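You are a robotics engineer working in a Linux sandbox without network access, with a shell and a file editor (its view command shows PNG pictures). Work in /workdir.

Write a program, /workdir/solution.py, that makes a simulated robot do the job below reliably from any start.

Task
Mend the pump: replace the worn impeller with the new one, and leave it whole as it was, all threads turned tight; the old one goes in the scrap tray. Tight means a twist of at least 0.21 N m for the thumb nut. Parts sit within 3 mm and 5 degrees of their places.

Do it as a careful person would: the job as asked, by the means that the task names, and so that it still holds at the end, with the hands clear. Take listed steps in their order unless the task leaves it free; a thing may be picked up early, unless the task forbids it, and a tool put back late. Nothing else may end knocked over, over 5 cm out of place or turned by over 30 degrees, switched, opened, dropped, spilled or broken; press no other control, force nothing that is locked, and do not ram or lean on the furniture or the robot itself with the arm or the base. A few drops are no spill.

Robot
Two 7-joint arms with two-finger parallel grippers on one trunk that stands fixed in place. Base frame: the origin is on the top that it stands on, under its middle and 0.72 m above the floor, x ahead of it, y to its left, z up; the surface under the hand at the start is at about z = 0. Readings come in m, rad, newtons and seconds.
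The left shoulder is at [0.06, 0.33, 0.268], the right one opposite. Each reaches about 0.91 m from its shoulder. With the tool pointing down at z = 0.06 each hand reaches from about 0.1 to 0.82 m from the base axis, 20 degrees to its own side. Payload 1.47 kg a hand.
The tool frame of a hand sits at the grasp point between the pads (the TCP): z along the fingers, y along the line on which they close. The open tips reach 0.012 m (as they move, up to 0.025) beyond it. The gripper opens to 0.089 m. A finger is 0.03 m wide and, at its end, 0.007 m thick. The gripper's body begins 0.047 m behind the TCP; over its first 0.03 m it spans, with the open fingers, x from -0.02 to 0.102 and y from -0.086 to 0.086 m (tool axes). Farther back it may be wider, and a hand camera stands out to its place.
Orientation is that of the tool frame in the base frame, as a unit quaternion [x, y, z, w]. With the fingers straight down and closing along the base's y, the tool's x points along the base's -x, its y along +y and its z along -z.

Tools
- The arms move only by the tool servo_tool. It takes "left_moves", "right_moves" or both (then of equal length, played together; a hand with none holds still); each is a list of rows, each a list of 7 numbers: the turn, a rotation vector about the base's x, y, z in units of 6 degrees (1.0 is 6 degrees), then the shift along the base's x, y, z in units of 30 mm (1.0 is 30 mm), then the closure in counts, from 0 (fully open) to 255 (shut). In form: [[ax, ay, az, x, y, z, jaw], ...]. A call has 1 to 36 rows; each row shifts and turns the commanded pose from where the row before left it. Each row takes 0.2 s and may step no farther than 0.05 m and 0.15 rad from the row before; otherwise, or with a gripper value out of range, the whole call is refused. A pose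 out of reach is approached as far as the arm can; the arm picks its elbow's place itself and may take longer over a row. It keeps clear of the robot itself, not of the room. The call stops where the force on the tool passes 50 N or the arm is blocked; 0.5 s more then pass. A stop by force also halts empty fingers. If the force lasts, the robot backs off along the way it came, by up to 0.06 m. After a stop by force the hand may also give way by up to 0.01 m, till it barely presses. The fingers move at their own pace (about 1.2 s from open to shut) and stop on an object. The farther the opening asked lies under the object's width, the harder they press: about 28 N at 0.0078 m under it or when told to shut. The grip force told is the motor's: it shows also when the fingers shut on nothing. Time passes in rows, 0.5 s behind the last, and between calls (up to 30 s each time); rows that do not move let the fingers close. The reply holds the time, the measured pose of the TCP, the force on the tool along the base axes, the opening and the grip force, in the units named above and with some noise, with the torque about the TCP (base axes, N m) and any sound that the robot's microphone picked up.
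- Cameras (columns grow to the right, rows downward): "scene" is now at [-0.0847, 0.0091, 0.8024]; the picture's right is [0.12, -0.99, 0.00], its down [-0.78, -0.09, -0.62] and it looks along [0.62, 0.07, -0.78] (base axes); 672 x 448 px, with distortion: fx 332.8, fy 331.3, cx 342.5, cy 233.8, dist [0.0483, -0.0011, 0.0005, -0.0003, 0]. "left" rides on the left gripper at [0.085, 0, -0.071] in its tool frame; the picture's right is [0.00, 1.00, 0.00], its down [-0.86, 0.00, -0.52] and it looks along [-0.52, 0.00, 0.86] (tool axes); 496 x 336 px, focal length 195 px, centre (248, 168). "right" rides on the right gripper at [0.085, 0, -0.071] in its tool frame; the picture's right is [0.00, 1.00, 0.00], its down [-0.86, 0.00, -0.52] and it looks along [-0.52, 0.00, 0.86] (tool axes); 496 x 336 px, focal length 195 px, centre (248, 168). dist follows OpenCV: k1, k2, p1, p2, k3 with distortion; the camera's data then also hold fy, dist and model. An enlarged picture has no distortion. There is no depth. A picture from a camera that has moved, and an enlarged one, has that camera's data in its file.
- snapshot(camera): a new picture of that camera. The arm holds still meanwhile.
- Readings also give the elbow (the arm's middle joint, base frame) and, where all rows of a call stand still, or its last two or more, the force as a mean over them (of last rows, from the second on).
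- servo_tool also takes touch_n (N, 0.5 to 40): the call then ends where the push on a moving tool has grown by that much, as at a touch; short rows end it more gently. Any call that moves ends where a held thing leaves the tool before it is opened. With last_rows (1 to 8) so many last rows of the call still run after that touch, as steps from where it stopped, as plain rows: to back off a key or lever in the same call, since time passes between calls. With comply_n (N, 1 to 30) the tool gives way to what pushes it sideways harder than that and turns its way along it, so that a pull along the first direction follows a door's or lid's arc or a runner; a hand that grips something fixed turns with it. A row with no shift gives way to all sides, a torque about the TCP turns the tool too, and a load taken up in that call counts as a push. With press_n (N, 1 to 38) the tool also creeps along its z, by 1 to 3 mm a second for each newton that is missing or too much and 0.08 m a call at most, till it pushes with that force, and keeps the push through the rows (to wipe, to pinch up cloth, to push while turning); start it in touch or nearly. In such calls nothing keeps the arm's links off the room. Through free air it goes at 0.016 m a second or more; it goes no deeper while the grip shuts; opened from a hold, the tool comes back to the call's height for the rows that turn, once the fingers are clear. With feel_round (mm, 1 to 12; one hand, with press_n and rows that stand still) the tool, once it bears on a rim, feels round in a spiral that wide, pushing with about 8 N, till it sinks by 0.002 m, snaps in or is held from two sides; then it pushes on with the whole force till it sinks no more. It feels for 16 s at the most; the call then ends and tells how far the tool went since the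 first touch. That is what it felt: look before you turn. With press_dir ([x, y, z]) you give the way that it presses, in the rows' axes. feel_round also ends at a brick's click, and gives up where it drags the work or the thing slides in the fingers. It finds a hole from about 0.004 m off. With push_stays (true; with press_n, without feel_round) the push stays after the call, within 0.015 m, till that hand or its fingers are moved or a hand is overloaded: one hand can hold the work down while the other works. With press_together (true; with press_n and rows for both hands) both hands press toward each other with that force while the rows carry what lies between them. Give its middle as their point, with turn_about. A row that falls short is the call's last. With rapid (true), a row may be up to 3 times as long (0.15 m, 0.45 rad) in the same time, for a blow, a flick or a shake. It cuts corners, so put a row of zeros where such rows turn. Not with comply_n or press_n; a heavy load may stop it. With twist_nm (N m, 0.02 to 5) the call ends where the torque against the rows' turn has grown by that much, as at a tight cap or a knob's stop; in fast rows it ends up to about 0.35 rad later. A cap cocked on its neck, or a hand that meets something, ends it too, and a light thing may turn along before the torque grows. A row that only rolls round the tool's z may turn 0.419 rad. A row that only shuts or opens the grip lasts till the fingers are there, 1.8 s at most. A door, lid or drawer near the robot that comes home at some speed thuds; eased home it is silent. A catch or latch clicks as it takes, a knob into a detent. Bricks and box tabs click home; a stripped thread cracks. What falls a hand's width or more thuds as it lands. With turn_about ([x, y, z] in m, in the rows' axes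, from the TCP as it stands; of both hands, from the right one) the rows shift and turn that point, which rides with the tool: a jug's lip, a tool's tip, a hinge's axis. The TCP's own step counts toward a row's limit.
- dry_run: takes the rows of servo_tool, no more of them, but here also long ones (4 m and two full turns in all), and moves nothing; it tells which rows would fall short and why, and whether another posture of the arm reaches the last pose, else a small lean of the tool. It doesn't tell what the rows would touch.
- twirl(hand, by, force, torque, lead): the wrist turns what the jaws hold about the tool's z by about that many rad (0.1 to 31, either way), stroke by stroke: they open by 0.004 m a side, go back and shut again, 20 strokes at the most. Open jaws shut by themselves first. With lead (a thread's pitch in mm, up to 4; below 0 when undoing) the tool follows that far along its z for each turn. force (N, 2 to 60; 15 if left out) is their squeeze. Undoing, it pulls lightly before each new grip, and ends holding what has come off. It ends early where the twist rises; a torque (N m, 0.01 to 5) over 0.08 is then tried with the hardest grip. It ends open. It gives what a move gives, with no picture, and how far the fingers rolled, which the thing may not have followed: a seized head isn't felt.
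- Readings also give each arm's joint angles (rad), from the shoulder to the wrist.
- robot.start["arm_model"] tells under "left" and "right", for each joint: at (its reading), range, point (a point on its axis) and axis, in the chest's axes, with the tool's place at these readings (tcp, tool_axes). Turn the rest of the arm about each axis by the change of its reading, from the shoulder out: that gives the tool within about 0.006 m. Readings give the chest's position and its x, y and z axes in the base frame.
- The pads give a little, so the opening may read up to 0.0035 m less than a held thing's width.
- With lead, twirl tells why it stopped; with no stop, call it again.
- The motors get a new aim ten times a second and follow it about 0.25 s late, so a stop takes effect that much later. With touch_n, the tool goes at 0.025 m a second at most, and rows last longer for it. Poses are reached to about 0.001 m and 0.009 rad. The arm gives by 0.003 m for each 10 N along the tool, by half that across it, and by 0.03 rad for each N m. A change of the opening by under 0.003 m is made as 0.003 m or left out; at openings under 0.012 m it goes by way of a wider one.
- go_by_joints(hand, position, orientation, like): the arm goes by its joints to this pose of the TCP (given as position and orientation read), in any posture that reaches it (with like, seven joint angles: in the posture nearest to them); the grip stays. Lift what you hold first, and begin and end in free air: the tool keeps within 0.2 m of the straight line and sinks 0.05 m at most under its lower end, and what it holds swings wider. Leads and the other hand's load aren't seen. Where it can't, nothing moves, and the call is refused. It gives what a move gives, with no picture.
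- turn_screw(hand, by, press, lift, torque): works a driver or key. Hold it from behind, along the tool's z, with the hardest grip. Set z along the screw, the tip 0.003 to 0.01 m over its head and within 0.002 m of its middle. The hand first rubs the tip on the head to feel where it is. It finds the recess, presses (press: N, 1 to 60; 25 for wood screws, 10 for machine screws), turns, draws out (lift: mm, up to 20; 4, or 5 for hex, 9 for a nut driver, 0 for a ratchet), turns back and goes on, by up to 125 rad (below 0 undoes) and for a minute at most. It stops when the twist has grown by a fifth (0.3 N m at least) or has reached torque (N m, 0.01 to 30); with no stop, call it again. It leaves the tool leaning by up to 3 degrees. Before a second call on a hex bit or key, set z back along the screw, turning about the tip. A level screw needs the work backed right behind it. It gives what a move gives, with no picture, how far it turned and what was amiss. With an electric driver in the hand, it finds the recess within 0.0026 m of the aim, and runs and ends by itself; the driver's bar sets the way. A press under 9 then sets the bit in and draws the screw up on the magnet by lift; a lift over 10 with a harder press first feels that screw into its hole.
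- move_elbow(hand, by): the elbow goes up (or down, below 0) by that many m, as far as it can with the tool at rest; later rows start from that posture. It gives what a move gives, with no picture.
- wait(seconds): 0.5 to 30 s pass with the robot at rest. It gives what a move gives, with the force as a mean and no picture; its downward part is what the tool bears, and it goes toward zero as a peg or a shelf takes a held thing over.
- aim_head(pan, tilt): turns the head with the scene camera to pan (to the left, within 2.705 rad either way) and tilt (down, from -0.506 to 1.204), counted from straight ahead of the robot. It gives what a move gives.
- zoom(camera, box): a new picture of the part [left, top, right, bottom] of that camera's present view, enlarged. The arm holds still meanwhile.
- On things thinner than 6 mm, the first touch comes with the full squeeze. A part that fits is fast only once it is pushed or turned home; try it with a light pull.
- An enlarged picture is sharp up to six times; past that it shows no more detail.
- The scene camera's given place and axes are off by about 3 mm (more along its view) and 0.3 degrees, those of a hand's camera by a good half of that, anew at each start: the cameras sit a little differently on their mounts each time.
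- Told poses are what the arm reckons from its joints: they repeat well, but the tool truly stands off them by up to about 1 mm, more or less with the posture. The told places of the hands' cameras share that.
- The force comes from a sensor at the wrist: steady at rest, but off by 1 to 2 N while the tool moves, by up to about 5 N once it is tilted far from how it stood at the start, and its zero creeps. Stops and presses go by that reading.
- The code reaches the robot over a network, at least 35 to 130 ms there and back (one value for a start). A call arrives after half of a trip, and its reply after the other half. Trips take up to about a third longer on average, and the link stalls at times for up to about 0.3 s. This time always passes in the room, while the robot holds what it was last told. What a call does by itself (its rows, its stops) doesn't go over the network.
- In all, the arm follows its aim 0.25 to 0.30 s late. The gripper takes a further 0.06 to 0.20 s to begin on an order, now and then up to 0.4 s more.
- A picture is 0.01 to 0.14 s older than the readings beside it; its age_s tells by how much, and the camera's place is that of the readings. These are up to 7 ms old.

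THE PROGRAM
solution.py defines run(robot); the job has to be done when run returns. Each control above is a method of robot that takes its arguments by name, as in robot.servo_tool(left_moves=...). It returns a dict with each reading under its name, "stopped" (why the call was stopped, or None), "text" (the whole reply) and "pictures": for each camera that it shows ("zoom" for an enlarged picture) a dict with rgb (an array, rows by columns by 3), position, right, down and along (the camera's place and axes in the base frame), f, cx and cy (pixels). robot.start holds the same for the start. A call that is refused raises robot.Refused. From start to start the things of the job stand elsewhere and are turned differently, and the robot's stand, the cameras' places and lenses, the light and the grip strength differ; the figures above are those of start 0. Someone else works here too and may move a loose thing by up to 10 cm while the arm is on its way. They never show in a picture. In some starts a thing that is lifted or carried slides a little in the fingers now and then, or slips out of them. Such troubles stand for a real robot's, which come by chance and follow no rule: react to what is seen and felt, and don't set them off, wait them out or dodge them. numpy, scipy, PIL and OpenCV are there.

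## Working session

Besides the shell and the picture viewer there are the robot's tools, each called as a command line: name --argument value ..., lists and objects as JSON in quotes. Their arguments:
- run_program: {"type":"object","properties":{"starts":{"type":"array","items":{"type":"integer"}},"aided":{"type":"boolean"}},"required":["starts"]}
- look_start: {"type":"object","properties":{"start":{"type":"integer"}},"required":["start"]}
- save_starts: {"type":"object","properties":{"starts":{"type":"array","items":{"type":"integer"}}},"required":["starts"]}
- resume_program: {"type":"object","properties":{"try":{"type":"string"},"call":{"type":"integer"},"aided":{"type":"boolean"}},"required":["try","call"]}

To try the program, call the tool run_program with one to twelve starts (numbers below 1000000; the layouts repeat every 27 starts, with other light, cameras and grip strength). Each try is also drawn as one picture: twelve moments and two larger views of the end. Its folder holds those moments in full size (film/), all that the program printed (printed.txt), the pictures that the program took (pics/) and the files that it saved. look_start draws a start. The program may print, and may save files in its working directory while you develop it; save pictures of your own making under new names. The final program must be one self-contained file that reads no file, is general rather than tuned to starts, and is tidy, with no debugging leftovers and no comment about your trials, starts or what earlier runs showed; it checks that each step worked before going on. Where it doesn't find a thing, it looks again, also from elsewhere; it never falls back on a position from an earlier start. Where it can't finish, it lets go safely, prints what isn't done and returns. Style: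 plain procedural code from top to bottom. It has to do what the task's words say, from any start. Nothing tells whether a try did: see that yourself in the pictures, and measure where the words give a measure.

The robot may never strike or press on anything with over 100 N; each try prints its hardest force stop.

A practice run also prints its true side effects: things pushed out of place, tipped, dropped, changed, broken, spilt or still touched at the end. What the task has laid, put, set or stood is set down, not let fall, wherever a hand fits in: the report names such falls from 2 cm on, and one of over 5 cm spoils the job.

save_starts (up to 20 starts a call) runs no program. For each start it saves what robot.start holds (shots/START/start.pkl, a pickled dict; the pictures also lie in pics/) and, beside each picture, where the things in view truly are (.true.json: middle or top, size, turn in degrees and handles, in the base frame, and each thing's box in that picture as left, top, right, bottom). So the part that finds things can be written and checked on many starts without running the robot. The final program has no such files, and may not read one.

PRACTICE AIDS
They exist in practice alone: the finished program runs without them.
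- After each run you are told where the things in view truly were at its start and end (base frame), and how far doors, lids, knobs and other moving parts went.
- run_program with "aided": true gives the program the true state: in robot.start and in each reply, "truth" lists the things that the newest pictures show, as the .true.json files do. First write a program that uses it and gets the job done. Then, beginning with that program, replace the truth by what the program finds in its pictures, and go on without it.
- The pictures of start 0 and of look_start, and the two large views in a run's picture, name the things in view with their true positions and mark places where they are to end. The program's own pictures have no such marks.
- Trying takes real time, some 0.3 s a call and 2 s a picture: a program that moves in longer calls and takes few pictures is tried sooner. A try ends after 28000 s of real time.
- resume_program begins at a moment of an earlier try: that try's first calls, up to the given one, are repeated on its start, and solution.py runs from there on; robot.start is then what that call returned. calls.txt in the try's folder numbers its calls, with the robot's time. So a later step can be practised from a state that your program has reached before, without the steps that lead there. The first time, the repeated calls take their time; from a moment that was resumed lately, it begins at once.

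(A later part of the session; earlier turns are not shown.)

```bash
cd /workdir; ls dev runs | head -80; wc -l dev/p*.py; cat dev/build.sh; cat dev/p1_head.py dev/p2_motion.py
```

```text
dev:
build.sh
e1.py
e2.py
e3.py
ed.py
geo.py
lib0.py
list.py
m0.png
m1.png
m2.png
mock.py
mont.py
mount0.pkl
p1_head.py
p2_motion.py
p3_vision.py
p4_find.py
p4b.txt
p5_plan.py
p6_steps.py
rel.py
t1.py
t2.py
t3.py
t4.py
t5.py
t6.py
t7.py
tail.py
v.png
vis.py

runs:
003_start13
004_start0
005_start0
006_start0
007_start0
008_start0
009_start0
010_start0
011_start7
012_start27
012_start28
012_start29
012_start30
012_start31
012_start32
012_start33
012_start34
012_start35
013_start38
013_start40
013_start41
013_start46
013_start47
013_start48
013_start51
014_start0
015_start0
016_start12
016_start16
016_start25
016_start26
016_start36
016_start39
016_start43
016_start52
016_start53
016_start9
017_start0
017_start12
017_start13
017_start19
017_start2
017_start21
017_start25
017_start4
  116 dev/p1_head.py
  186 dev/p2_motion.py
  249 dev/p3_vision.py
  284 dev/p4_find.py
  184 dev/p5_plan.py
  425 dev/p6_steps.py
 1444 total
#!/bin/sh
cd /workdir; cat dev/p[1-6]_*.py > solution.py
[ "$1" = final ] || cat dev/tail.py $2 >> solution.py
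python3 -c "import solution"; rm -rf __pycache__; wc -l solution.py
"""Mend the pump: swap the worn impeller for the new one and close the pump again.

The two thumb nuts and the cover are taken off and stood on the bench, the worn
impeller is laid in the scrap tray, the new one is set on the shaft, and cover
and nuts go back to where they were measured before they came off.

Lengths are in m, angles in rad. A part's place is the middle of its foot.
"""
import re
from itertools import chain, combinations, islice, product
from types import SimpleNamespace

import cv2
import numpy as np
from scipy import ndimage
from scipy.optimize import least_squares
from scipy.spatial.transform import Rotation as Rot

UP = np.array([0.0, 0.0, 1.0])

# The robot.
SHOULDER = {"left": np.array([0.06, 0.33, 0.268]), "right": np.array([0.06, -0.33, 0.268])}
POLE = np.array([-0.01, 0.0, 0.0])      # the foot of the head's mast
SIDE = {"left": 1.0, "right": -1.0}
FULL_OPENING = 0.089
TIP = 0.025                  # fingertips beyond the TCP at a narrow opening
SPIN_LIMIT = 2.85            # the last joint is kept within this
SPIN_MIDDLE = -0.3           # the left camera's turn from outward in the middle of that range
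PARK_AZIMUTH = 2.0           # an idle arm points this far to its own side
CRUISE = 0.44                # TCP height for swinging an arm in or out
LOOKOUT = 0.35               # TCP height for searching the bench
HOVER = 0.07                 # how far over its grasp a hand looks at a part
HEADINGS = np.arange(24) * np.pi / 12
HAND_CAMERA = SimpleNamespace(at=np.array([0.085, 0.0, -0.071]), f=194.6, size=(496, 336),
                              axes=np.array([[0, 1, 0], [-0.8545, 0, -0.5195], [-0.5195, 0, 0.8545]]))
# Balls (x, y, z, radius in the tool frame) for fingers, knuckles, camera, palm and wrist.
HAND_SHAPE = np.array([[0, 0.027, 0.011, 0.014], [0, -0.027, 0.011, 0.014], [0, 0.05, -0.035, 0.025],
                       [0, -0.05, -0.035, 0.025], [0.08, 0.025, -0.075, 0.028], [0.08, -0.025, -0.075, 0.028],
                       [0, 0, -0.09, 0.043], [0, 0, -0.17, 0.05], [0, 0, -0.247, 0.055]])

# The pump.
STUD_OFFSET = 0.068          # from the shaft to each stud
STUD_TOP = 0.095
SPOUT_TOP = 0.108
PITCH = 0.001
TIGHT_TWISTS = (0.32, 0.28, 0.25)    # N m asked for in turn; 0.21 is the least that will do
PROBES = np.array([(0, 0), (-2, 0), (2, 0), (1, 1.8), (-1, -1.8), (-1, 1.8), (1, -1.8), (-4, 0), (4, 0)]) / 1000
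TRAY_WIDTH, TRAY_RIM, TRAY_FLOOR = 0.15, 0.035, 0.004

# The loose parts. width: between the pads; tips, waist: height over the foot of the fingertips
# and of the point that they pinch; leans: tool leans to take the part with;
# mouth, rest, seat: height of the foot as it meets its pin, when pushed on, and when home;
# tint: weights of L, a and b in finding edges;
# rings: its circular edges as (x of the middle, z, radius, what of it shows).
NUT = SimpleNamespace(
    radius=0.014, height=0.018, width=0.028, tips=0.002, waist=0.009, leans=(0.0, 0.26, 0.52),
    mouth=STUD_TOP, rest=0.086, seat=0.080, tint=(0.25, 1.0, 0.3),
    rings=[(0, 0.005, 0.0137, "near"), (0, 0.018, 0.0137, "far"), (0, 0.018, 0.0036, "top"),
           (0, 0.0, 0.009, "bottom"), (0, 0.0, 0.0036, "bottom")])
IMPELLER = SimpleNamespace(
    radius=0.036, height=0.040, width=0.022, tips=0.0235, waist=0.035, leans=(0.0, 0.26, 0.52, 0.75, -0.3),
    mouth=0.080, rest=0.052, seat=0.052, tint=(1.0, 1.0, 1.0),
    rings=[(0, 0.0015, 0.036, "near"), (0, 0.0025, 0.036, "far"), (0, 0.040, 0.0093, "top")])
# The cover: without its ears, whole, and with the nuts on it.
PLATE = SimpleNamespace(
    tint=(1.0, 0.5, 0.5), rings=[(0, 0.008, 0.053, "flanks"), (0, 0.036, 0.019, "top"), (0, 0.036, 0.0141, "top")])
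COVER = SimpleNamespace(
    radius=0.081, height=0.036, width=0.038, tips=0.014, waist=0.028, leans=(0.0, 0.26, 0.52),
    mouth=STUD_TOP, rest=0.072, seat=0.072, tint=PLATE.tint,
    rings=PLATE.rings + [(x, 0.008, radius, shows) for x in (STUD_OFFSET, -STUD_OFFSET)
                         for radius, shows in ((0.0034, "top"), (0.013, "outer"))])
PUMP = SimpleNamespace(
    tint=PLATE.tint,
    rings=PLATE.rings + [(x, 0.026, radius, shows) for x in (STUD_OFFSET, -STUD_OFFSET)
                         for radius, shows in ((0.0137, "far"), (0.0036, "top"))])

# The map of the bench.
CELL = 0.005
GRID = np.stack(np.meshgrid(np.arange(-0.2, 1.05, CELL), np.arange(-0.85, 0.85, CELL), [0.0],
                            indexing="ij"), -1)[:, :, 0]


class Setback(Exception):
    """A step did not work out and can be tried again."""


def wrap(angle):
    return (angle + np.pi) % (2 * np.pi) - np.pi


def level(angle):
    """The horizontal unit vector at this azimuth."""
    return np.array([np.cos(angle), np.sin(angle), 0.0])


def bearing(vector):
    return np.arctan2(vector[1], vector[0])


def apart(a, b=(0.0, 0.0)):
    """Horizontal distance."""
    return np.linalg.norm(np.asarray(a)[..., :2] - np.asarray(b)[..., :2], axis=-1)


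def upright(yaw):
    return Rot.from_euler("z", yaw)


def yaw_of(turn):
    return bearing(turn.apply([1, 0, 0]))


def tilt_of(turn):
    return np.arccos(np.clip(turn.apply(UP)[2], -1, 1))


# ---------------------------------------------------------------- moving the arms

def call(job, control, **arguments):
    """Use a control of the robot and keep its readings."""
    try:
        reply = getattr(job.robot, control)(**arguments)
    except job.robot.Refused as refusal:
        raise Setback(f"{control} was refused: {refusal}")
    job.now.update(reply)
    return reply


def tool_pose(job, hand):
    return np.array(job.now[hand + "_position"]), Rot.from_quat(job.now[hand + "_orientation"])


def attitude(heading, lean=0.0):
    """Fingers down, the camera on the side `heading`, the fingers leaning toward that side."""
    return Rot.from_euler("ZYX", [heading, -lean, np.pi])


def heading_and_lean(turn):
    across, along = turn.apply([[0, 1, 0], [0, 0, 1]])
    heading = bearing(across) + np.pi / 2
    return heading, np.arctan2(along @ level(heading), -along[2])


def raised(pose, by):
    return pose[0] + by * UP, pose[1]


def spin_joint(job, hand):
    """The last joint's angle, counted anticlockwise as seen from above."""
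    return SIDE[hand] * job.now[hand + "_joint angles"][6]


def stance_of(hand, pose, spin_near=0.0):
    """A pose about the shoulder: azimuth, radius, height, the camera's spin from outward, lean."""
    offset = pose[0] - SHOULDER[hand]
    heading, lean = heading_and_lean(pose[1])
    spin = spin_near + wrap(heading - bearing(offset) - spin_near)
    return np.array([bearing(offset), np.hypot(*offset[:2]), pose[0][2], spin, lean])


def present_stance(job, hand):
    return stance_of(hand, tool_pose(job, hand), spin_joint(job, hand))


def pose_of(hand, stance):
    azimuth, radius, height, spin, lean = stance
    position = SHOULDER[hand] + radius * level(azimuth)
    position[2] = height
    return position, attitude(azimuth + spin, lean)


def sweep(hand, stances):
    """Poses that lead through these stances on arcs about the shoulder."""
    poses = []
    for a, b in zip(stances, stances[1:]):
        change = b - a
        count = int(np.ceil(max(abs(change[0]) / 0.4, abs(change[0] + change[3]) / 0.8, 1e-6)))
        poses += [pose_of(hand, a + change * k / count) for k in range(1, count + 1)]
    return poses


def route(hand, start, goal, height):
    """Up, across at `height` or more, and down to the pose `goal`."""
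    end = stance_of(hand, goal, SIDE[hand] * SPIN_MIDDLE)
    over_start, over_end = start.copy(), end.copy()
    over_start[2], over_end[2] = max(start[2], height), max(end[2], height)
    stances = [start, over_start, over_end, end]
    if start[2] > CRUISE - 0.03:
        stances.insert(2, np.array([end[0], min(max(end[1], 0.3), 0.42), CRUISE - 0.04, end[3], end[4]]))
    return sweep(hand, stances)


def rows_through(job, hand, poses, step=np.inf, turn_step=np.inf):
    rows, (position, turn) = [], tool_pose(job, hand)
    for next_position, next_turn in poses:
        shift, twist = next_position - position, (next_turn * turn.inv()).as_rotvec()
        count = int(np.ceil(max(np.linalg.norm(shift) / step, np.linalg.norm(twist) / turn_step, 1e-6)))
        rows += [[*(twist / count / np.radians(6)), *(shift / count / 0.03), job.jaw[hand]]] * count
        position, turn = next_position, next_turn
    return rows


def roll_rows(job, hand, angle):
    """Rows that turn the upright tool on the spot, anticlockwise as seen from above."""
    count = int(np.ceil(abs(angle) / 0.41 + 1e-6))
    axis = -tool_pose(job, hand)[1].apply(UP)
    return [[*(axis * angle / count / np.radians(6)), 0, 0, 0, job.jaw[hand]]] * count


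def jaw_rows(job, hand, opening):
    job.jaw[hand] = 255 * min(max(1 - opening / FULL_OPENING, 0.0), 1.0)
    return [[0, 0, 0, 0, 0, 0, job.jaw[hand]]]


def first_short_row(job, hand, rows):
    """The index of the first row that the arm could not follow, or None."""
    reply = call(job, "dry_run", **{hand + "_moves": np.array(rows, float).tolist()})
    short = re.search(r"would fall short: rows? (\d+)", reply["text"])
    return int(short.group(1)) - 1 if short else None


def can_follow(job, hand, poses):
    rows = rows_through(job, hand, poses)
    return len(rows) <= 36 and first_short_row(job, hand, rows) is None


def holds(job, hand, part):
    width = job.now[hand + "_gripper_width"]
    return abs(width - part.kind.width) < 0.004 and job.now[hand + "_grip_force"] > 5


def play(job, hand, rows, **guards):
    """Run rows. Tells whether a guard ended them; any other stop is a setback."""
    for first in range(0, len(rows), 36):
        batch = np.array(rows[first:first + 36], float).tolist()
        reply = call(job, "servo_tool", **{hand + "_moves": batch}, **guards)
        if job.held and not holds(job, hand, job.held):
            part, job.held = job.held, None
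            part.at, part.lost, part.seated = tool_pose(job, hand)[0] * [1, 1, 0], True, False
            raise Setback(f"the {part.name} slipped out of the fingers")
        if guards and "asked" in (reply["stopped"] or ""):
            return True
        if reply["stopped"] or "out of reach" in reply["text"]:
            raise Setback(reply["stopped"] or f"the {hand} hand fell short")
    return False


def follow(job, hand, poses, step=0.04):
    """Move through free air and make sure that the hand arrives."""
    play(job, hand, rows_through(job, hand, poses, step, 0.14))
    position, turn = tool_pose(job, hand)
    if np.linalg.norm(position - poses[-1][0]) > 0.006 or (turn * poses[-1][1].inv()).magnitude() > 0.06:
        raise Setback(f"the {hand} hand fell short")


def settle(job, hand, pose):
    """Come to a pose nearby as closely as the arm can."""
    for _ in range(3):
        follow(job, hand, [pose], 0.015)
        if apart(tool_pose(job, hand)[0], pose[0]) < 0.0005:
            break


def feel(job, hand, pose, force, step=0.004):
    """Move slowly toward a pose. Tells whether a push of `force` N came first."""
    return play(job, hand, rows_through(job, hand, [pose], step, 0.05), touch_n=force)


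def park(job, hand):
    """Raise an arm and swing it out to its own side."""
    start = present_stance(job, hand)
    lifted = np.maximum(start, [-np.inf, 0, travel_height(job), -np.inf, -np.inf])
    home = np.array([SIDE[hand] * PARK_AZIMUTH, 0.35, CRUISE + 0.02, 0.0, 0.0])
    for swing, radius in ((0.0, 0.5), (0.0, 0.38), (0.3, 0.42), (0.6, 0.42), (0.0, 0.6)):
        high = np.array([start[0] + SIDE[hand] * swing, np.clip(start[1], 0.3, radius), CRUISE, start[3], 0.0])
        poses = sweep(hand, [start, lifted, high, home])
        if can_follow(job, hand, poses):
            break
    follow(job, hand, poses, 0.048)
    job.hand = None


def take_hand(job, hand):
    """One arm works at a time; the other keeps out of its way. Each goes by its own measure of the pump."""
    if job.hand not in (None, hand):
        park(job, job.hand)
    job.hand = hand
    if hand in job.pump_seen:
        place_pump(job, job.pump_seen[hand])


def travel_height(job, part=None):
    """TCP height at which the fingers, and a part in them, pass over the pump."""
    top = SPOUT_TOP if job.cover.seated else STUD_TOP + 0.004
    return top + 0.015 + TIP + (part.kind.tips + 0.004 if part else 0.0)


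def travel(job, hand, goal):
    poses = route(hand, present_stance(job, hand), goal, travel_height(job, job.held))
    follow(job, hand, poses, 0.02 if job.held else 0.045)
```

```bash
cd /workdir; cat dev/p3_vision.py dev/p4_find.py
```

```text
# ---------------------------------------------------------------- pictures

def view_of(picture):
    """A picture in Lab colours, with its camera."""
    rgb = np.asarray(picture["rgb"])
    return SimpleNamespace(
        at=np.array(picture["position"], float),
        axes=np.array([picture["right"], picture["down"], picture["along"]], float),
        size=rgb.shape[1::-1], f=np.array([picture["f"], picture.get("fy", picture["f"])]),
        centre=np.array([picture["cx"], picture["cy"]]), dist=np.array(picture.get("dist", np.zeros(5)), float),
        lab=cv2.cvtColor(rgb.astype(np.float32) / 255, cv2.COLOR_RGB2Lab), hidden=lambda points: points[:, 2] > 9)


def remounted(view, mount):
    """The view with its camera shifted along and turned about its own axes."""
    corrected = {"at": view.at + mount[:3] @ view.axes, "axes": Rot.from_rotvec(mount[3:]).as_matrix().T @ view.axes}
    return SimpleNamespace(**{**vars(view), **corrected})


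def project(view, points):
    local = (points - view.at) @ view.axes.T
    flat = local[..., :2] / np.maximum(local[..., 2:], 1e-3)
    square = np.minimum((flat ** 2).sum(-1, keepdims=True), 4.0)
    return view.centre + view.f * flat * (1 + view.dist[0] * square + view.dist[1] * square ** 2)


def back_project(view, pixel, height):
    """Where the ray through a pixel meets the level plane at `height`."""
    bent = flat = (np.asarray(pixel) - view.centre) / view.f
    for _ in range(5):
        flat = bent / (1 + view.dist[0] * (flat @ flat) + view.dist[1] * (flat @ flat) ** 2)
    ray = np.append(flat, 1.0) @ view.axes
    return view.at + ray * (height - view.at[2]) / min(ray[2], -1e-3)


def pixel_size(view, point):
    return max((point - view.at) @ view.axes[2], 0.02) / view.f[0]


def in_frame(view, pixels):
    return ((pixels >= 0) & (pixels <= np.array(view.size) - 1)).all(-1)


def sample(image, pixels):
    """Interpolated values of an image at a two-dimensional array of pixels."""
    pixels = np.clip(pixels, -1e4, 1e4).astype(np.float32)
    return cv2.remap(image, pixels[..., 0], pixels[..., 1], cv2.INTER_LINEAR, borderMode=cv2.BORDER_REPLICATE)


def behind_fingers(job, hand, eye):
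    """A test for points that the hand hides from its own camera."""
    position, turn = tool_pose(job, hand)
    gap = job.now[hand + "_gripper_width"] / 2

    def hidden(points):
        rays = points[:, None] + np.linspace(0.01, 0.8, 40)[:, None] * (eye - points)[:, None]
        x, y, z = np.moveaxis((rays - position) @ turn.as_matrix(), -1, 0)
        finger = (abs(x) < 0.017) & (z < TIP + 0.002) & (abs(y) > gap - 0.0015) \
            & (abs(y) < gap + 0.012 + 0.7 * (TIP - z))
        return (finger | ((z < -0.045) & (x < 0.04))).any(1)

    return hidden


def hand_view(job, hand, picture):
    view = remounted(view_of(picture), job.mount.get(hand, np.zeros(6)))
    view.hidden = behind_fingers(job, hand, view.at)
    return view


def snapshot(job, camera):
    picture = call(job, "snapshot", camera=camera)["pictures"][camera]
    return view_of(picture) if camera == "scene" else hand_view(job, camera, picture)


def close_up(job, hand, point, radius):
    """An enlarged view of what lies within `radius` of a point."""
    position, turn = tool_pose(job, hand)
    local = HAND_CAMERA.axes @ (turn.inv().apply(point - position) - HAND_CAMERA.at)
    size = np.array(HAND_CAMERA.size)
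    middle = size / 2 + HAND_CAMERA.f * local[:2] / local[2]
    half = np.minimum(size / size[1] * max(HAND_CAMERA.f * radius / local[2], 30), size / 2)
    middle = np.clip(middle, half, size - half)
    box = np.round(np.concatenate([middle - half, middle + half])).astype(int).tolist()
    return hand_view(job, hand, call(job, "zoom", camera=hand, box=box)["pictures"]["zoom"])


def is_red(lab):
    return (lab[..., 1] > 22) & (lab[..., 1] > 0.9 * lab[..., 2])


def is_yellow(lab):
    return (lab[..., 2] > 35) & (lab[..., 2] > 1.8 * lab[..., 1]) & (lab[..., 0] > 35)


def is_brown(lab):
    return (lab[..., 2] > 8) & (lab[..., 1] > 3) & (lab[..., 2] > 1.1 * lab[..., 1]) & (lab[..., 0] < 50) \
        & ~is_yellow(lab)


# ---------------------------------------------------------------- fitting a part's outline

def outline(kind, eye, count=48):
    """Points and tangents of the edges that show from `eye`, all in the part's own frame."""
    points, tangents = [], []
    for x, z, radius, shows in kind.rings:
        angles = np.linspace(0, 2 * np.pi, count if radius > 0.005 else count // 2, endpoint=False)
        outward = np.stack([np.cos(angles), np.sin(angles), 0 * angles], 1)
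        ring = [x, 0, z] + radius * outward
        above = np.full(len(ring), eye[2] > z)
        near = (((eye - ring) * outward).sum(1) > 0) == above
        shown = {"top": above, "bottom": ~above, "near": near, "far": ~near,
                 "flanks": abs(outward[:, 1]) > 0.3, "outer": outward[:, 0] * np.sign(x) > -0.4}[shows]
        points.append(ring[shown])
        tangents.append(np.cross(UP, outward[shown]))
    return np.concatenate(points), np.concatenate(tangents)


def normals(view, points, tangents):
    """Pixels of edge points, and unit vectors across the edge there."""
    pixels = project(view, points)
    along = project(view, points + 1e-4 * tangents) - pixels
    along /= np.maximum(np.linalg.norm(along, axis=-1, keepdims=True), 1e-9)
    return pixels, along[..., ::-1] * [1, -1]


def edge_field(view, kind, blur):
    """Per pixel, the doubled angle of the colour gradient; its length is 1 on a clear edge."""
    image = cv2.GaussianBlur(view.lab * np.float32(kind.tint), (0, 0), blur)
    down, right = np.gradient(image, axis=(0, 1))
    xx, yy, xy = (right * right).sum(-1), (down * down).sum(-1), (right * down).sum(-1)
    faint = 4 * np.median(xx + yy) + ((3.0 if kind is NUT else 0.5) / blur) ** 2
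    return np.stack([xx - yy, 2 * xy], -1) / (xx + yy + faint)[..., None]


def outline_scores(view, field, kind, places, turn):
    """How well the picture's edges agree with the part at each of these places, up to 1."""
    points, tangents = outline(kind, turn.inv().apply(view.at - places.mean(0)), 32)
    points, tangents = turn.apply(points), turn.apply(tangents)
    if np.ptp(places, axis=0).max() < 0.04:
        shown = ~view.hidden(points + places.mean(0))
        points, tangents = (points[shown], tangents[shown]) if shown.sum() > 10 else (points, tangents)
    scores = []
    for first in range(0, len(places), 10000):
        pixels, across = normals(view, places[first:first + 10000, None] + points, tangents)
        doubled = np.stack([across[..., 0] ** 2 - across[..., 1] ** 2, 2 * across[..., 0] * across[..., 1]], -1)
        scores.append(((sample(field, pixels) * doubled).sum(-1) * in_frame(view, pixels)).mean(1))
    return np.concatenate(scores)


def best_match(view, kind, places, turns, step):
    """The score, place and turn of the best of these guesses, which lie `step` apart."""
    field = edge_field(view, kind, max(1.0, 0.55 * step / pixel_size(view, places.mean(0))))
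    scores = np.array([outline_scores(view, field, kind, places, turn) for turn in turns])
    k, i = np.unravel_index(scores.argmax(), scores.shape)
    return scores[k, i], places[i], turns[k]


def lattice(middle, span, step, axes=((1, 0, 0), (0, 1, 0))):
    offsets = np.arange(-span, span + step / 2, step)
    return middle + np.stack(np.meshgrid(offsets, offsets), -1).reshape(-1, 2) @ np.array(axes, float)


def find_edges(view, kind, at, turn, reach):
    """For each point of the outline, the edge that the picture has within `reach` of it."""
    metres = pixel_size(view, at)
    image = cv2.GaussianBlur(view.lab * np.float32(kind.tint), (0, 0), max(1.0, 0.00015 / metres))
    points, tangents = outline(kind, turn.inv().apply(view.at - at), 96)
    pixels, across = normals(view, at + turn.apply(points), turn.apply(tangents))
    shown = in_frame(view, pixels) & ~view.hidden(at + turn.apply(points))
    offsets = np.linspace(-1, 1, 41) * max(reach / metres, 2.0)
    probes = pixels[:, None] + offsets[:, None] * across[:, None]
    slope = np.linalg.norm(sample(image, probes + across[:, None]) - sample(image, probes - across[:, None]), axis=-1)
    peak = (slope * np.exp(-0.5 * (offsets / offsets[-1]) ** 2)).argmax(1)
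    strength = slope[np.arange(len(peak)), peak]
    crest = np.maximum(slope - 0.7 * strength[:, None], 0) * (abs(offsets - offsets[peak, None]) < 3.0) + 1e-9
    return SimpleNamespace(
        points=points, across=across, metres=metres, reach=reach, shown=shown,
        found=pixels + across * ((crest * offsets).sum(1) / crest.sum(1))[:, None],
        weight=strength ** 2 / (strength ** 2 + 1.5 ** 2) * (abs(peak - 20) < 20) * shown)


def misses(view, edges, at, turn):
    return ((project(view, at + turn.apply(edges.points)) - edges.found) * edges.across).sum(1) * edges.metres


def tempered(view, edges, at, turn):
    """The misses as residuals in which stray edges count for little."""
    scale = edges.reach / 3
    return edges.weight * np.arctan(misses(view, edges, at, turn) / scale) * scale / 0.001


def share_on_edges(view, edges, at, turn):
    hits = (abs(misses(view, edges, at, turn)) < max(0.0006, edges.metres)) & (edges.weight > 0.35)
    return hits.sum() / max(edges.shown.sum(), 30)


def fit_outline(views, kind, at, turn, freedom, mount_freedom=np.zeros(6)):
    """Draw the outline onto the edges in these views.

    `freedom` tells how far the part may shift along and turn about the base's axes,
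    `mount_freedom` the same for the camera and its own axes. The result has the part's place
    and turn, the camera's correction, and the share of the outline that lies on edges.
    """
    scale = np.concatenate([freedom, mount_freedom])
    free = np.flatnonzero(scale)

    def state(values):
        change = np.zeros(12)
        change[free] = values * scale[free]
        return at + change[:3], Rot.from_rotvec(change[3:6]) * turn, change[6:]

    def residuals(values):
        place, pose, mount = state(values)
        return np.concatenate([tempered(remounted(view, mount), found, place, pose)
                               for view, found in zip(views, edges)] + [values])

    values = np.zeros(len(free))
    for reach in (0.005, 0.004, 0.003) * mount_freedom.any().item() + (0.0022, 0.0015, 0.001, 0.0007):
        place, pose, mount = state(values)
        edges = [find_edges(remounted(view, mount), kind, place, pose, reach) for view in views]
        values = least_squares(residuals, values, max_nfev=12).x
    place, pose, mount = state(values)
    share = min(share_on_edges(remounted(view, mount), found, place, pose) for view, found in zip(views, edges))
    return SimpleNamespace(at=place, turn=pose, mount=mount, share=share)


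def fit_resting(view, kind, at, turn, span):
    """Find a part within `span` of `at`, at that height and turned about as given."""
    turnable = kind in (COVER, PUMP) or np.sin(tilt_of(turn)) > 0.5
    turns = [upright(yaw) * turn for yaw in np.radians(np.arange(-8, 9, 2) if turnable else np.zeros(1))]
    _, at, turn = best_match(view, kind, lattice(at, span, 0.0015), turns, 0.0015)
    return fit_outline([view], kind, at, turn, np.array([0.005, 0.005, 0, 0, 0, 0.05 * turnable]))


def fit_held(view, part, at, turn):
    """Find a part between the fingers, where it may have slid or turned; `turn` has its y across them."""
    eared = part.kind is COVER
    turns = [turn * upright(yaw) for yaw in np.radians(np.arange(-12, 13, 2) if eared else np.zeros(1))]
    forward, downward = turn.apply([[1, 0, 0], [0, 0, -1]])
    _, place, pose = best_match(view, part.kind, at + np.outer(np.arange(-10, 11) / 1000, forward), turns, 0.0015)
    fit = fit_outline([view], part.kind, place, pose, np.array([0.003, 0.003, 0, 0, 0, 0.05 * eared]))
    if abs((fit.at - at) @ forward) < 0.0012 and fit.share > 0.6:
        return fit
    slides = lattice(at + 0.004 * downward, 0.008, 0.001, [forward, downward])
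    _, place, pose = best_match(view, part.kind, slides, turns, 0.001)
    return fit_outline([view], part.kind, place, pose, np.array([0.003, 0.003, 0.003, 0, 0, 0.05 * eared]))


# ---------------------------------------------------------------- finding things

def likeliest(sights):
    return max(sights, key=lambda sight: sight[0], default=(0.0, None, None))


def red_patches(view, height):
    """Places, at this height, of the red patches that are about as big as a nut."""
    _, _, stats, middles = cv2.connectedComponentsWithStats(is_red(view.lab).astype(np.uint8))
    places = [back_project(view, middle, height) for middle in middles[1:]]
    return [place for place, area in zip(places, stats[1:, cv2.CC_STAT_AREA])
            if 0.013 < np.sqrt(area) * pixel_size(view, place) < 0.04 and apart(place) < 1.1]


def spot_pump(views):
    """Score, place and yaw of the likeliest pair of red nuts with the cover between them."""
    sights = []
    for view in views:
        for a, b in combinations(red_patches(view, NUT.seat + 0.012), 2):
            if abs(apart(a, b) - 2 * STUD_OFFSET) < 0.014:
                places = lattice((a + b) / 2 * [1, 1, 0] + COVER.seat * UP, 0.006, 0.002)
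                score, at, _ = best_match(view, PUMP, places, [upright(bearing(a - b))], 0.002)
                sights.append((score, at, bearing(a - b)))
    return likeliest(sights)


def bare_bench(view, cells):
    """The pixels that show bare bench, and its colour; most of these map cells are taken to be bare."""
    smooth = cv2.GaussianBlur(view.lab, (0, 0), 1.2)
    points = GRID[cells][::7]
    pixels = project(view, points)
    x, y = pixels[in_frame(view, pixels) & ~view.hidden(points)].astype(int).T
    if len(x) < 20:
        return np.zeros(smooth.shape[:2], bool), np.median(smooth, (0, 1))
    colour = np.median(smooth[y, x], 0)
    slope = np.sqrt((np.array(np.gradient(smooth, axis=(0, 1))) ** 2).sum((0, -1)))
    alike = (np.linalg.norm(smooth[..., 1:] - colour[1:], axis=-1) < 6) & (abs(smooth[..., 0] / colour[0] - 0.95) < 0.3)
    regions, _ = ndimage.label(ndimage.binary_opening(alike & (slope < 1.1), iterations=2))
    votes = np.bincount(regions[y, x], minlength=regions.max() + 1)
    votes[0] = 0
    return (votes > 0.08 * len(x))[regions], colour


def mapped(view, mask, height=0.0):
    """A mask of pixels, laid onto the map at this height."""
    pixels = project(view, GRID + height * UP)
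    return (sample(mask.astype(np.float32), pixels) > 0.5) & in_frame(view, pixels)


def on_map(image, points):
    cells = np.round((points[..., :2] - GRID[0, 0, :2]) / CELL).astype(int)
    cells = np.clip(cells, 0, np.array(image.shape) - 1)
    return image[cells[..., 0], cells[..., 1]]


def spot_tray(job, views):
    """Score, place and yaw of the likeliest yellow square with bench round it."""
    evidence = np.zeros(GRID.shape[:2])
    for view in views:
        yellow, bare = is_yellow(view.lab), bare_bench(view, job.bare)[0]
        evidence += mapped(view, yellow, TRAY_FLOOR) & mapped(view, yellow, TRAY_RIM - 0.003)
        evidence -= 9 * (mapped(view, bare) | mapped(view, bare, TRAY_RIM))
    evidence = np.sign(evidence)
    offsets = lattice(np.zeros(3), 0.14, CELL).reshape(57, 57, 3).transpose(1, 0, 2)
    best = (0.0, None, None)
    for yaw in np.radians(np.arange(0, 90, 6)):
        size = abs(offsets @ upright(yaw).as_matrix()).max(-1) - TRAY_WIDTH / 2
        inside, around = size < -0.002, (size > 0) & (size < 0.02)
        scores = cv2.filter2D(evidence, -1, inside / inside.sum() - 0.4 * around / around.sum())
        scores[apart(GRID, job.pump.at) > 0.5] = 0
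        cell = np.unravel_index(scores.argmax(), scores.shape)
        if scores[cell] > best[0]:
            best = (scores[cell], GRID[cell].copy(), yaw)
    return best


def coloured_like(view, part, bench):
    """The pixels that could belong to this part."""
    if part.colour == "red":
        return is_red(view.lab)
    if part.colour == "brown":
        return is_brown(view.lab)
    neutral = np.linalg.norm(view.lab[..., 1:] - bench[1:], axis=-1) < 18
    return neutral & (view.lab[..., 0] > bench[0] * (1.1 if part.colour == "white" else 0.7))


def share_of(view, mask, points):
    """For each row of points, the share of them that the mask covers."""
    chunks = np.array_split(project(view, points), 1 + len(points) // 10000)
    return np.concatenate([sample(mask.astype(np.float32), chunk).mean(1) for chunk in chunks])


def spot_part(job, views, part, around, span):
    """Score, place and yaw of the likeliest sight of a part that stands on the bench."""
    kind, sights = part.kind, []
    free = lattice(around * [1, 1, 0], span, 0.003)
    free = free[apart(free, job.pump.at) > 0.07]
    for place in part.not_at + [other.at for other in job.parts if other is not part and not other.lost]:
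        free = free[apart(free, place) > 0.02]
    circle = np.array([level(angle) for angle in np.arange(12) * np.pi / 6]) * min(kind.radius, 0.05)
    body = np.concatenate([0.7 * circle + 0.3 * kind.height * UP, 0.15 * circle + kind.height * UP])
    for view in views:
        places = free[in_frame(view, project(view, free))]
        if len(places) == 0:
            continue
        bare, bench = bare_bench(view, job.bare)
        coloured = share_of(view, coloured_like(view, part, bench), places[:, None] + body)
        alone = share_of(view, bare, places[:, None] + circle * (1.3 + 0.015 / kind.radius))
        looks = 0.3 * np.minimum(coloured / 0.6, 1) + 0.2 * np.minimum(alone / 0.4, 1) - 0.2
        likely = np.argsort(-looks)[:max((looks > 0.1).sum(), 1)]
        shape = PLATE if kind is COVER else kind
        field = edge_field(view, kind, max(0.8, 0.0016 / pixel_size(view, around)))
        scores = outline_scores(view, field, shape, places[likely], upright(0.0)) + looks[likely]
        at, turn = places[likely[scores.argmax()]], upright(0.0)
        if kind is COVER:
            turns = [upright(yaw) for yaw in np.radians(np.arange(0, 180, 3))]
            _, at, turn = best_match(view, COVER, lattice(at, 0.006, 0.002), turns, 0.003)
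        sights.append((scores.max(), at, yaw_of(turn)))
    return likeliest(sights)


def vantages(job, hand, around):
    """Take a hand, high over the bench, to one place after another from where it sees `around`."""
    offset = around - SHOULDER[hand]
    azimuth, radius = np.clip(bearing(offset), -1.6, 1.6), np.clip(apart(offset), 0.3, 0.52)
    for swing, farther, spin in ((-0.2, 0.0, -1.6), (0.2, 0.0, 1.6), (0.0, 0.08, 0.0), (0.0, -0.08, -2.5 * SIDE[hand])):
        take_hand(job, hand)
        vantage = pose_of(hand, [azimuth + swing, max(radius + farther, 0.3), LOOKOUT, spin, 0.0])
        poses = route(hand, present_stance(job, hand), vantage, LOOKOUT)
        if can_follow(job, hand, poses):
            job.jaw[hand] = 0.0
            follow(job, hand, poses)
            yield hand


def hands_for(job, place):
    """Both hands, first the one at work unless the place is far from it."""
    return sorted(SIDE, key=lambda hand: max(apart(place, SHOULDER[hand]), 0.6) - 0.05 * (hand == job.hand))


def look_around(job, around):
    """Views of a place, one after the other: from the hands high above it, and from the head."""
    for hand in hands_for(job, around):
        for _ in vantages(job, hand, around):
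            yield snapshot(job, hand)
        park(job, hand)
        call(job, "aim_head", pan=float(np.clip(bearing(around), -1.3, 1.3)),
             tilt=float(min(np.arctan2(0.8, apart(around) + 0.08), 1.2)))
        yield snapshot(job, "scene")


def search(job, name, spot, enough, around, views):
    """The place and yaw that `spot` finds in these views, or else in a new one."""
    for seen in chain([views], ([view] for view in look_around(job, around))):
        score, at, yaw = spot(seen)
        if score >= enough:
            return at, yaw
    raise Setback(f"the {name} is not to be seen")


def find_tray(job, views):
    at, job.tray.yaw = search(job, "scrap tray", lambda seen: spot_tray(job, seen), 0.55, job.pump.at, views)
    job.tray.at = at + TRAY_FLOOR * UP


def in_tray(job, at, margin=0.0):
    return abs(upright(job.tray.yaw).inv().apply(at - job.tray.at)[:2]).max() < TRAY_WIDTH / 2 - margin


def place_pump(job, pump):
    """Work out from the pump's place where each part sits on it."""
    job.pump = pump
    ear = STUD_OFFSET * level(pump.yaw)
    for part, offset in zip(job.parts, (ear, -ear, 0, 0, 0)):
        part.seat[:] = pump.at * [1, 1, 0] + offset + part.kind.seat * UP


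def survey(job):
    """Swing the arms out of the way, and find the pump, the bare bench, the tray and the new impeller."""
    pictures = job.robot.start["pictures"]
    views = [view_of(pictures["scene"])] + [hand_view(job, hand, pictures[hand]) for hand in SIDE]
    for hand in SIDE:
        park(job, hand)
    views.append(snapshot(job, "scene"))
    at, job.cover.yaw = search(job, "pump", spot_pump, 0.45, np.array([0.4, 0.0, 0.0]), views)
    place_pump(job, SimpleNamespace(at=at, yaw=job.cover.yaw))
    job.bare = abs(apart(GRID, at) - 0.17) < 0.07
    job.bare = np.any([mapped(view, bare_bench(view, job.bare)[0]) for view in views], axis=0)
    find_tray(job, views)
    job.new.at, _ = search(job, job.new.name, lambda seen: spot_part(job, seen, job.new, at, 0.4), 0.8, at, views)
    known = (apart(GRID, at) < 0.13) | (apart(GRID, job.tray.at) < 0.125) | (apart(GRID, job.new.at) < 0.07)
    job.headroom = CELL * ndimage.distance_transform_edt(ndimage.binary_closing(job.bare | known, iterations=3))


# ---------------------------------------------------------------- finding a part that fell or was moved

def waist_places(job, views, part, around):
    """Places near `around` where both views show the colour that the part's middle has."""
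    step = 0.002 if part.kind is NUT else 0.003
    places = lattice(around * [1, 1, 0], 0.08, step) + np.arange(0.005, 0.14, step)[:, None, None] * UP
    depth = np.ones(places.shape[:2])
    for view in views:
        def blurred(mask, size):
            return cv2.GaussianBlur(mask.astype(np.float32), (0, 0), size / pixel_size(view, around))

        bench = bare_bench(view, job.bare)[1]
        if part.kind is COVER:
            inlet = view.lab[..., 0] < 0.7 * bench[0]
            inside = 1.3 * (blurred(inlet, 0.004) - blurred(inlet, 0.018))
        else:
            inside = blurred(coloured_like(view, part, bench), 0.004)
        pixels = project(view, places)
        depth = np.minimum(depth, sample(inside, pixels) * in_frame(view, pixels))
    for other in job.parts:
        if other is not part and other.kind is part.kind and not other.lost:
            depth[np.linalg.norm(places - other.at - other.kind.waist * UP, axis=-1) < 1.6 * other.kind.radius] = 0
    places = places[depth > 0.55]
    return places[::1 + len(places) // 12000]


def fit_lying(job, views, part, around):
    """Find a part in two views, whichever way it lies. Gives None if nothing has its colour."""
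    waists = waist_places(job, views, part, around)
    if len(waists) == 0:
        return None
    shape, waist = (PLATE, COVER.height) if part.kind is COVER else (part.kind, part.kind.waist)
    fields = [edge_field(view, shape, max(1.0, 0.06 * part.kind.width / pixel_size(view, around))) for view in views]
    guesses = []
    for tilt in np.radians(np.arange(0, 181, 15) if part.kind is NUT else np.arange(0, 81, 10)):
        for yaw in np.linspace(0, 2 * np.pi, max(1, round(24 * np.sin(tilt))), endpoint=False):
            turn = Rot.from_euler("ZY", [yaw, tilt])
            places = waists - turn.apply(waist * UP)
            scores = np.array([outline_scores(view, field, shape, places, turn) for view, field in zip(views, fields)])
            guesses.append((scores.max(1).sum(), places[scores.sum(0).argmax()], turn))
    fits = []
    for _, at, turn in sorted(guesses, key=lambda guess: -guess[0])[:6]:
        fit = fit_outline(views, shape, at, turn, np.array([0.005, 0.005, 0.005, 0.1, 0.1, 0.1]),
                          np.array([0.001, 0.001, 0, 0, 0, 0]))
        if part.kind is COVER:
            turns = [fit.turn * upright(yaw) for yaw in np.radians(np.arange(0, 180, 2))]
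            fit.turn = best_match(remounted(views[0], fit.mount), COVER, fit.at[None], turns, 0.003)[2]
        fits.append(fit)
    return max(fits, key=lambda fit: fit.share)


def examine(job, part, around):
    """Look at a place from several sides; gives the part's place and turn if it lies there, else None."""
    views = []
    for hand in islice(chain(*[vantages(job, hand, around) for hand in hands_for(job, around)]), 4):
        view = close_up(job, hand, around * [1, 1, 0] + 0.04 * UP, part.kind.radius + 0.07)
        for other in views:
            fit = fit_lying(job, [other, view], part, around)
            if fit and fit.share > 0.55:
                return fit
        views.append(view)
    return None


def stray_nuts(job, view, nut):
    """Places of red patches on the bench, other than the other nut, the nearest first."""
    known = [other.at + NUT.waist * UP for other in job.nuts if other is not nut and not other.lost]
    bare = ndimage.binary_dilation(job.bare | (job.headroom > 0), iterations=8)
    places = [place for place in red_patches(view, NUT.waist) if on_map(bare, place)
              and all(apart(back_project(view, project(view, place), at[2]), at) > 0.02 for at in known)]
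    return sorted(places, key=lambda place: apart(place, nut.at))


def locate(job, part):
    """The place and turn of a part that is not where it was."""
    examined = []
    for view in look_around(job, part.at):
        if part.kind is not NUT:
            score, at, yaw = spot_part(job, [view], part, part.at, 0.3)
            if score >= 0.8:
                return SimpleNamespace(at=at, turn=upright(yaw))
        for place in stray_nuts(job, view, part) if part.kind is NUT else [part.at]:
            if all(apart(place, other) > 0.04 for other in examined):
                examined.append(place)
                fit = examine(job, part, place)
                if fit:
                    return fit
    raise Setback(f"the {part.name} is not to be seen")
```

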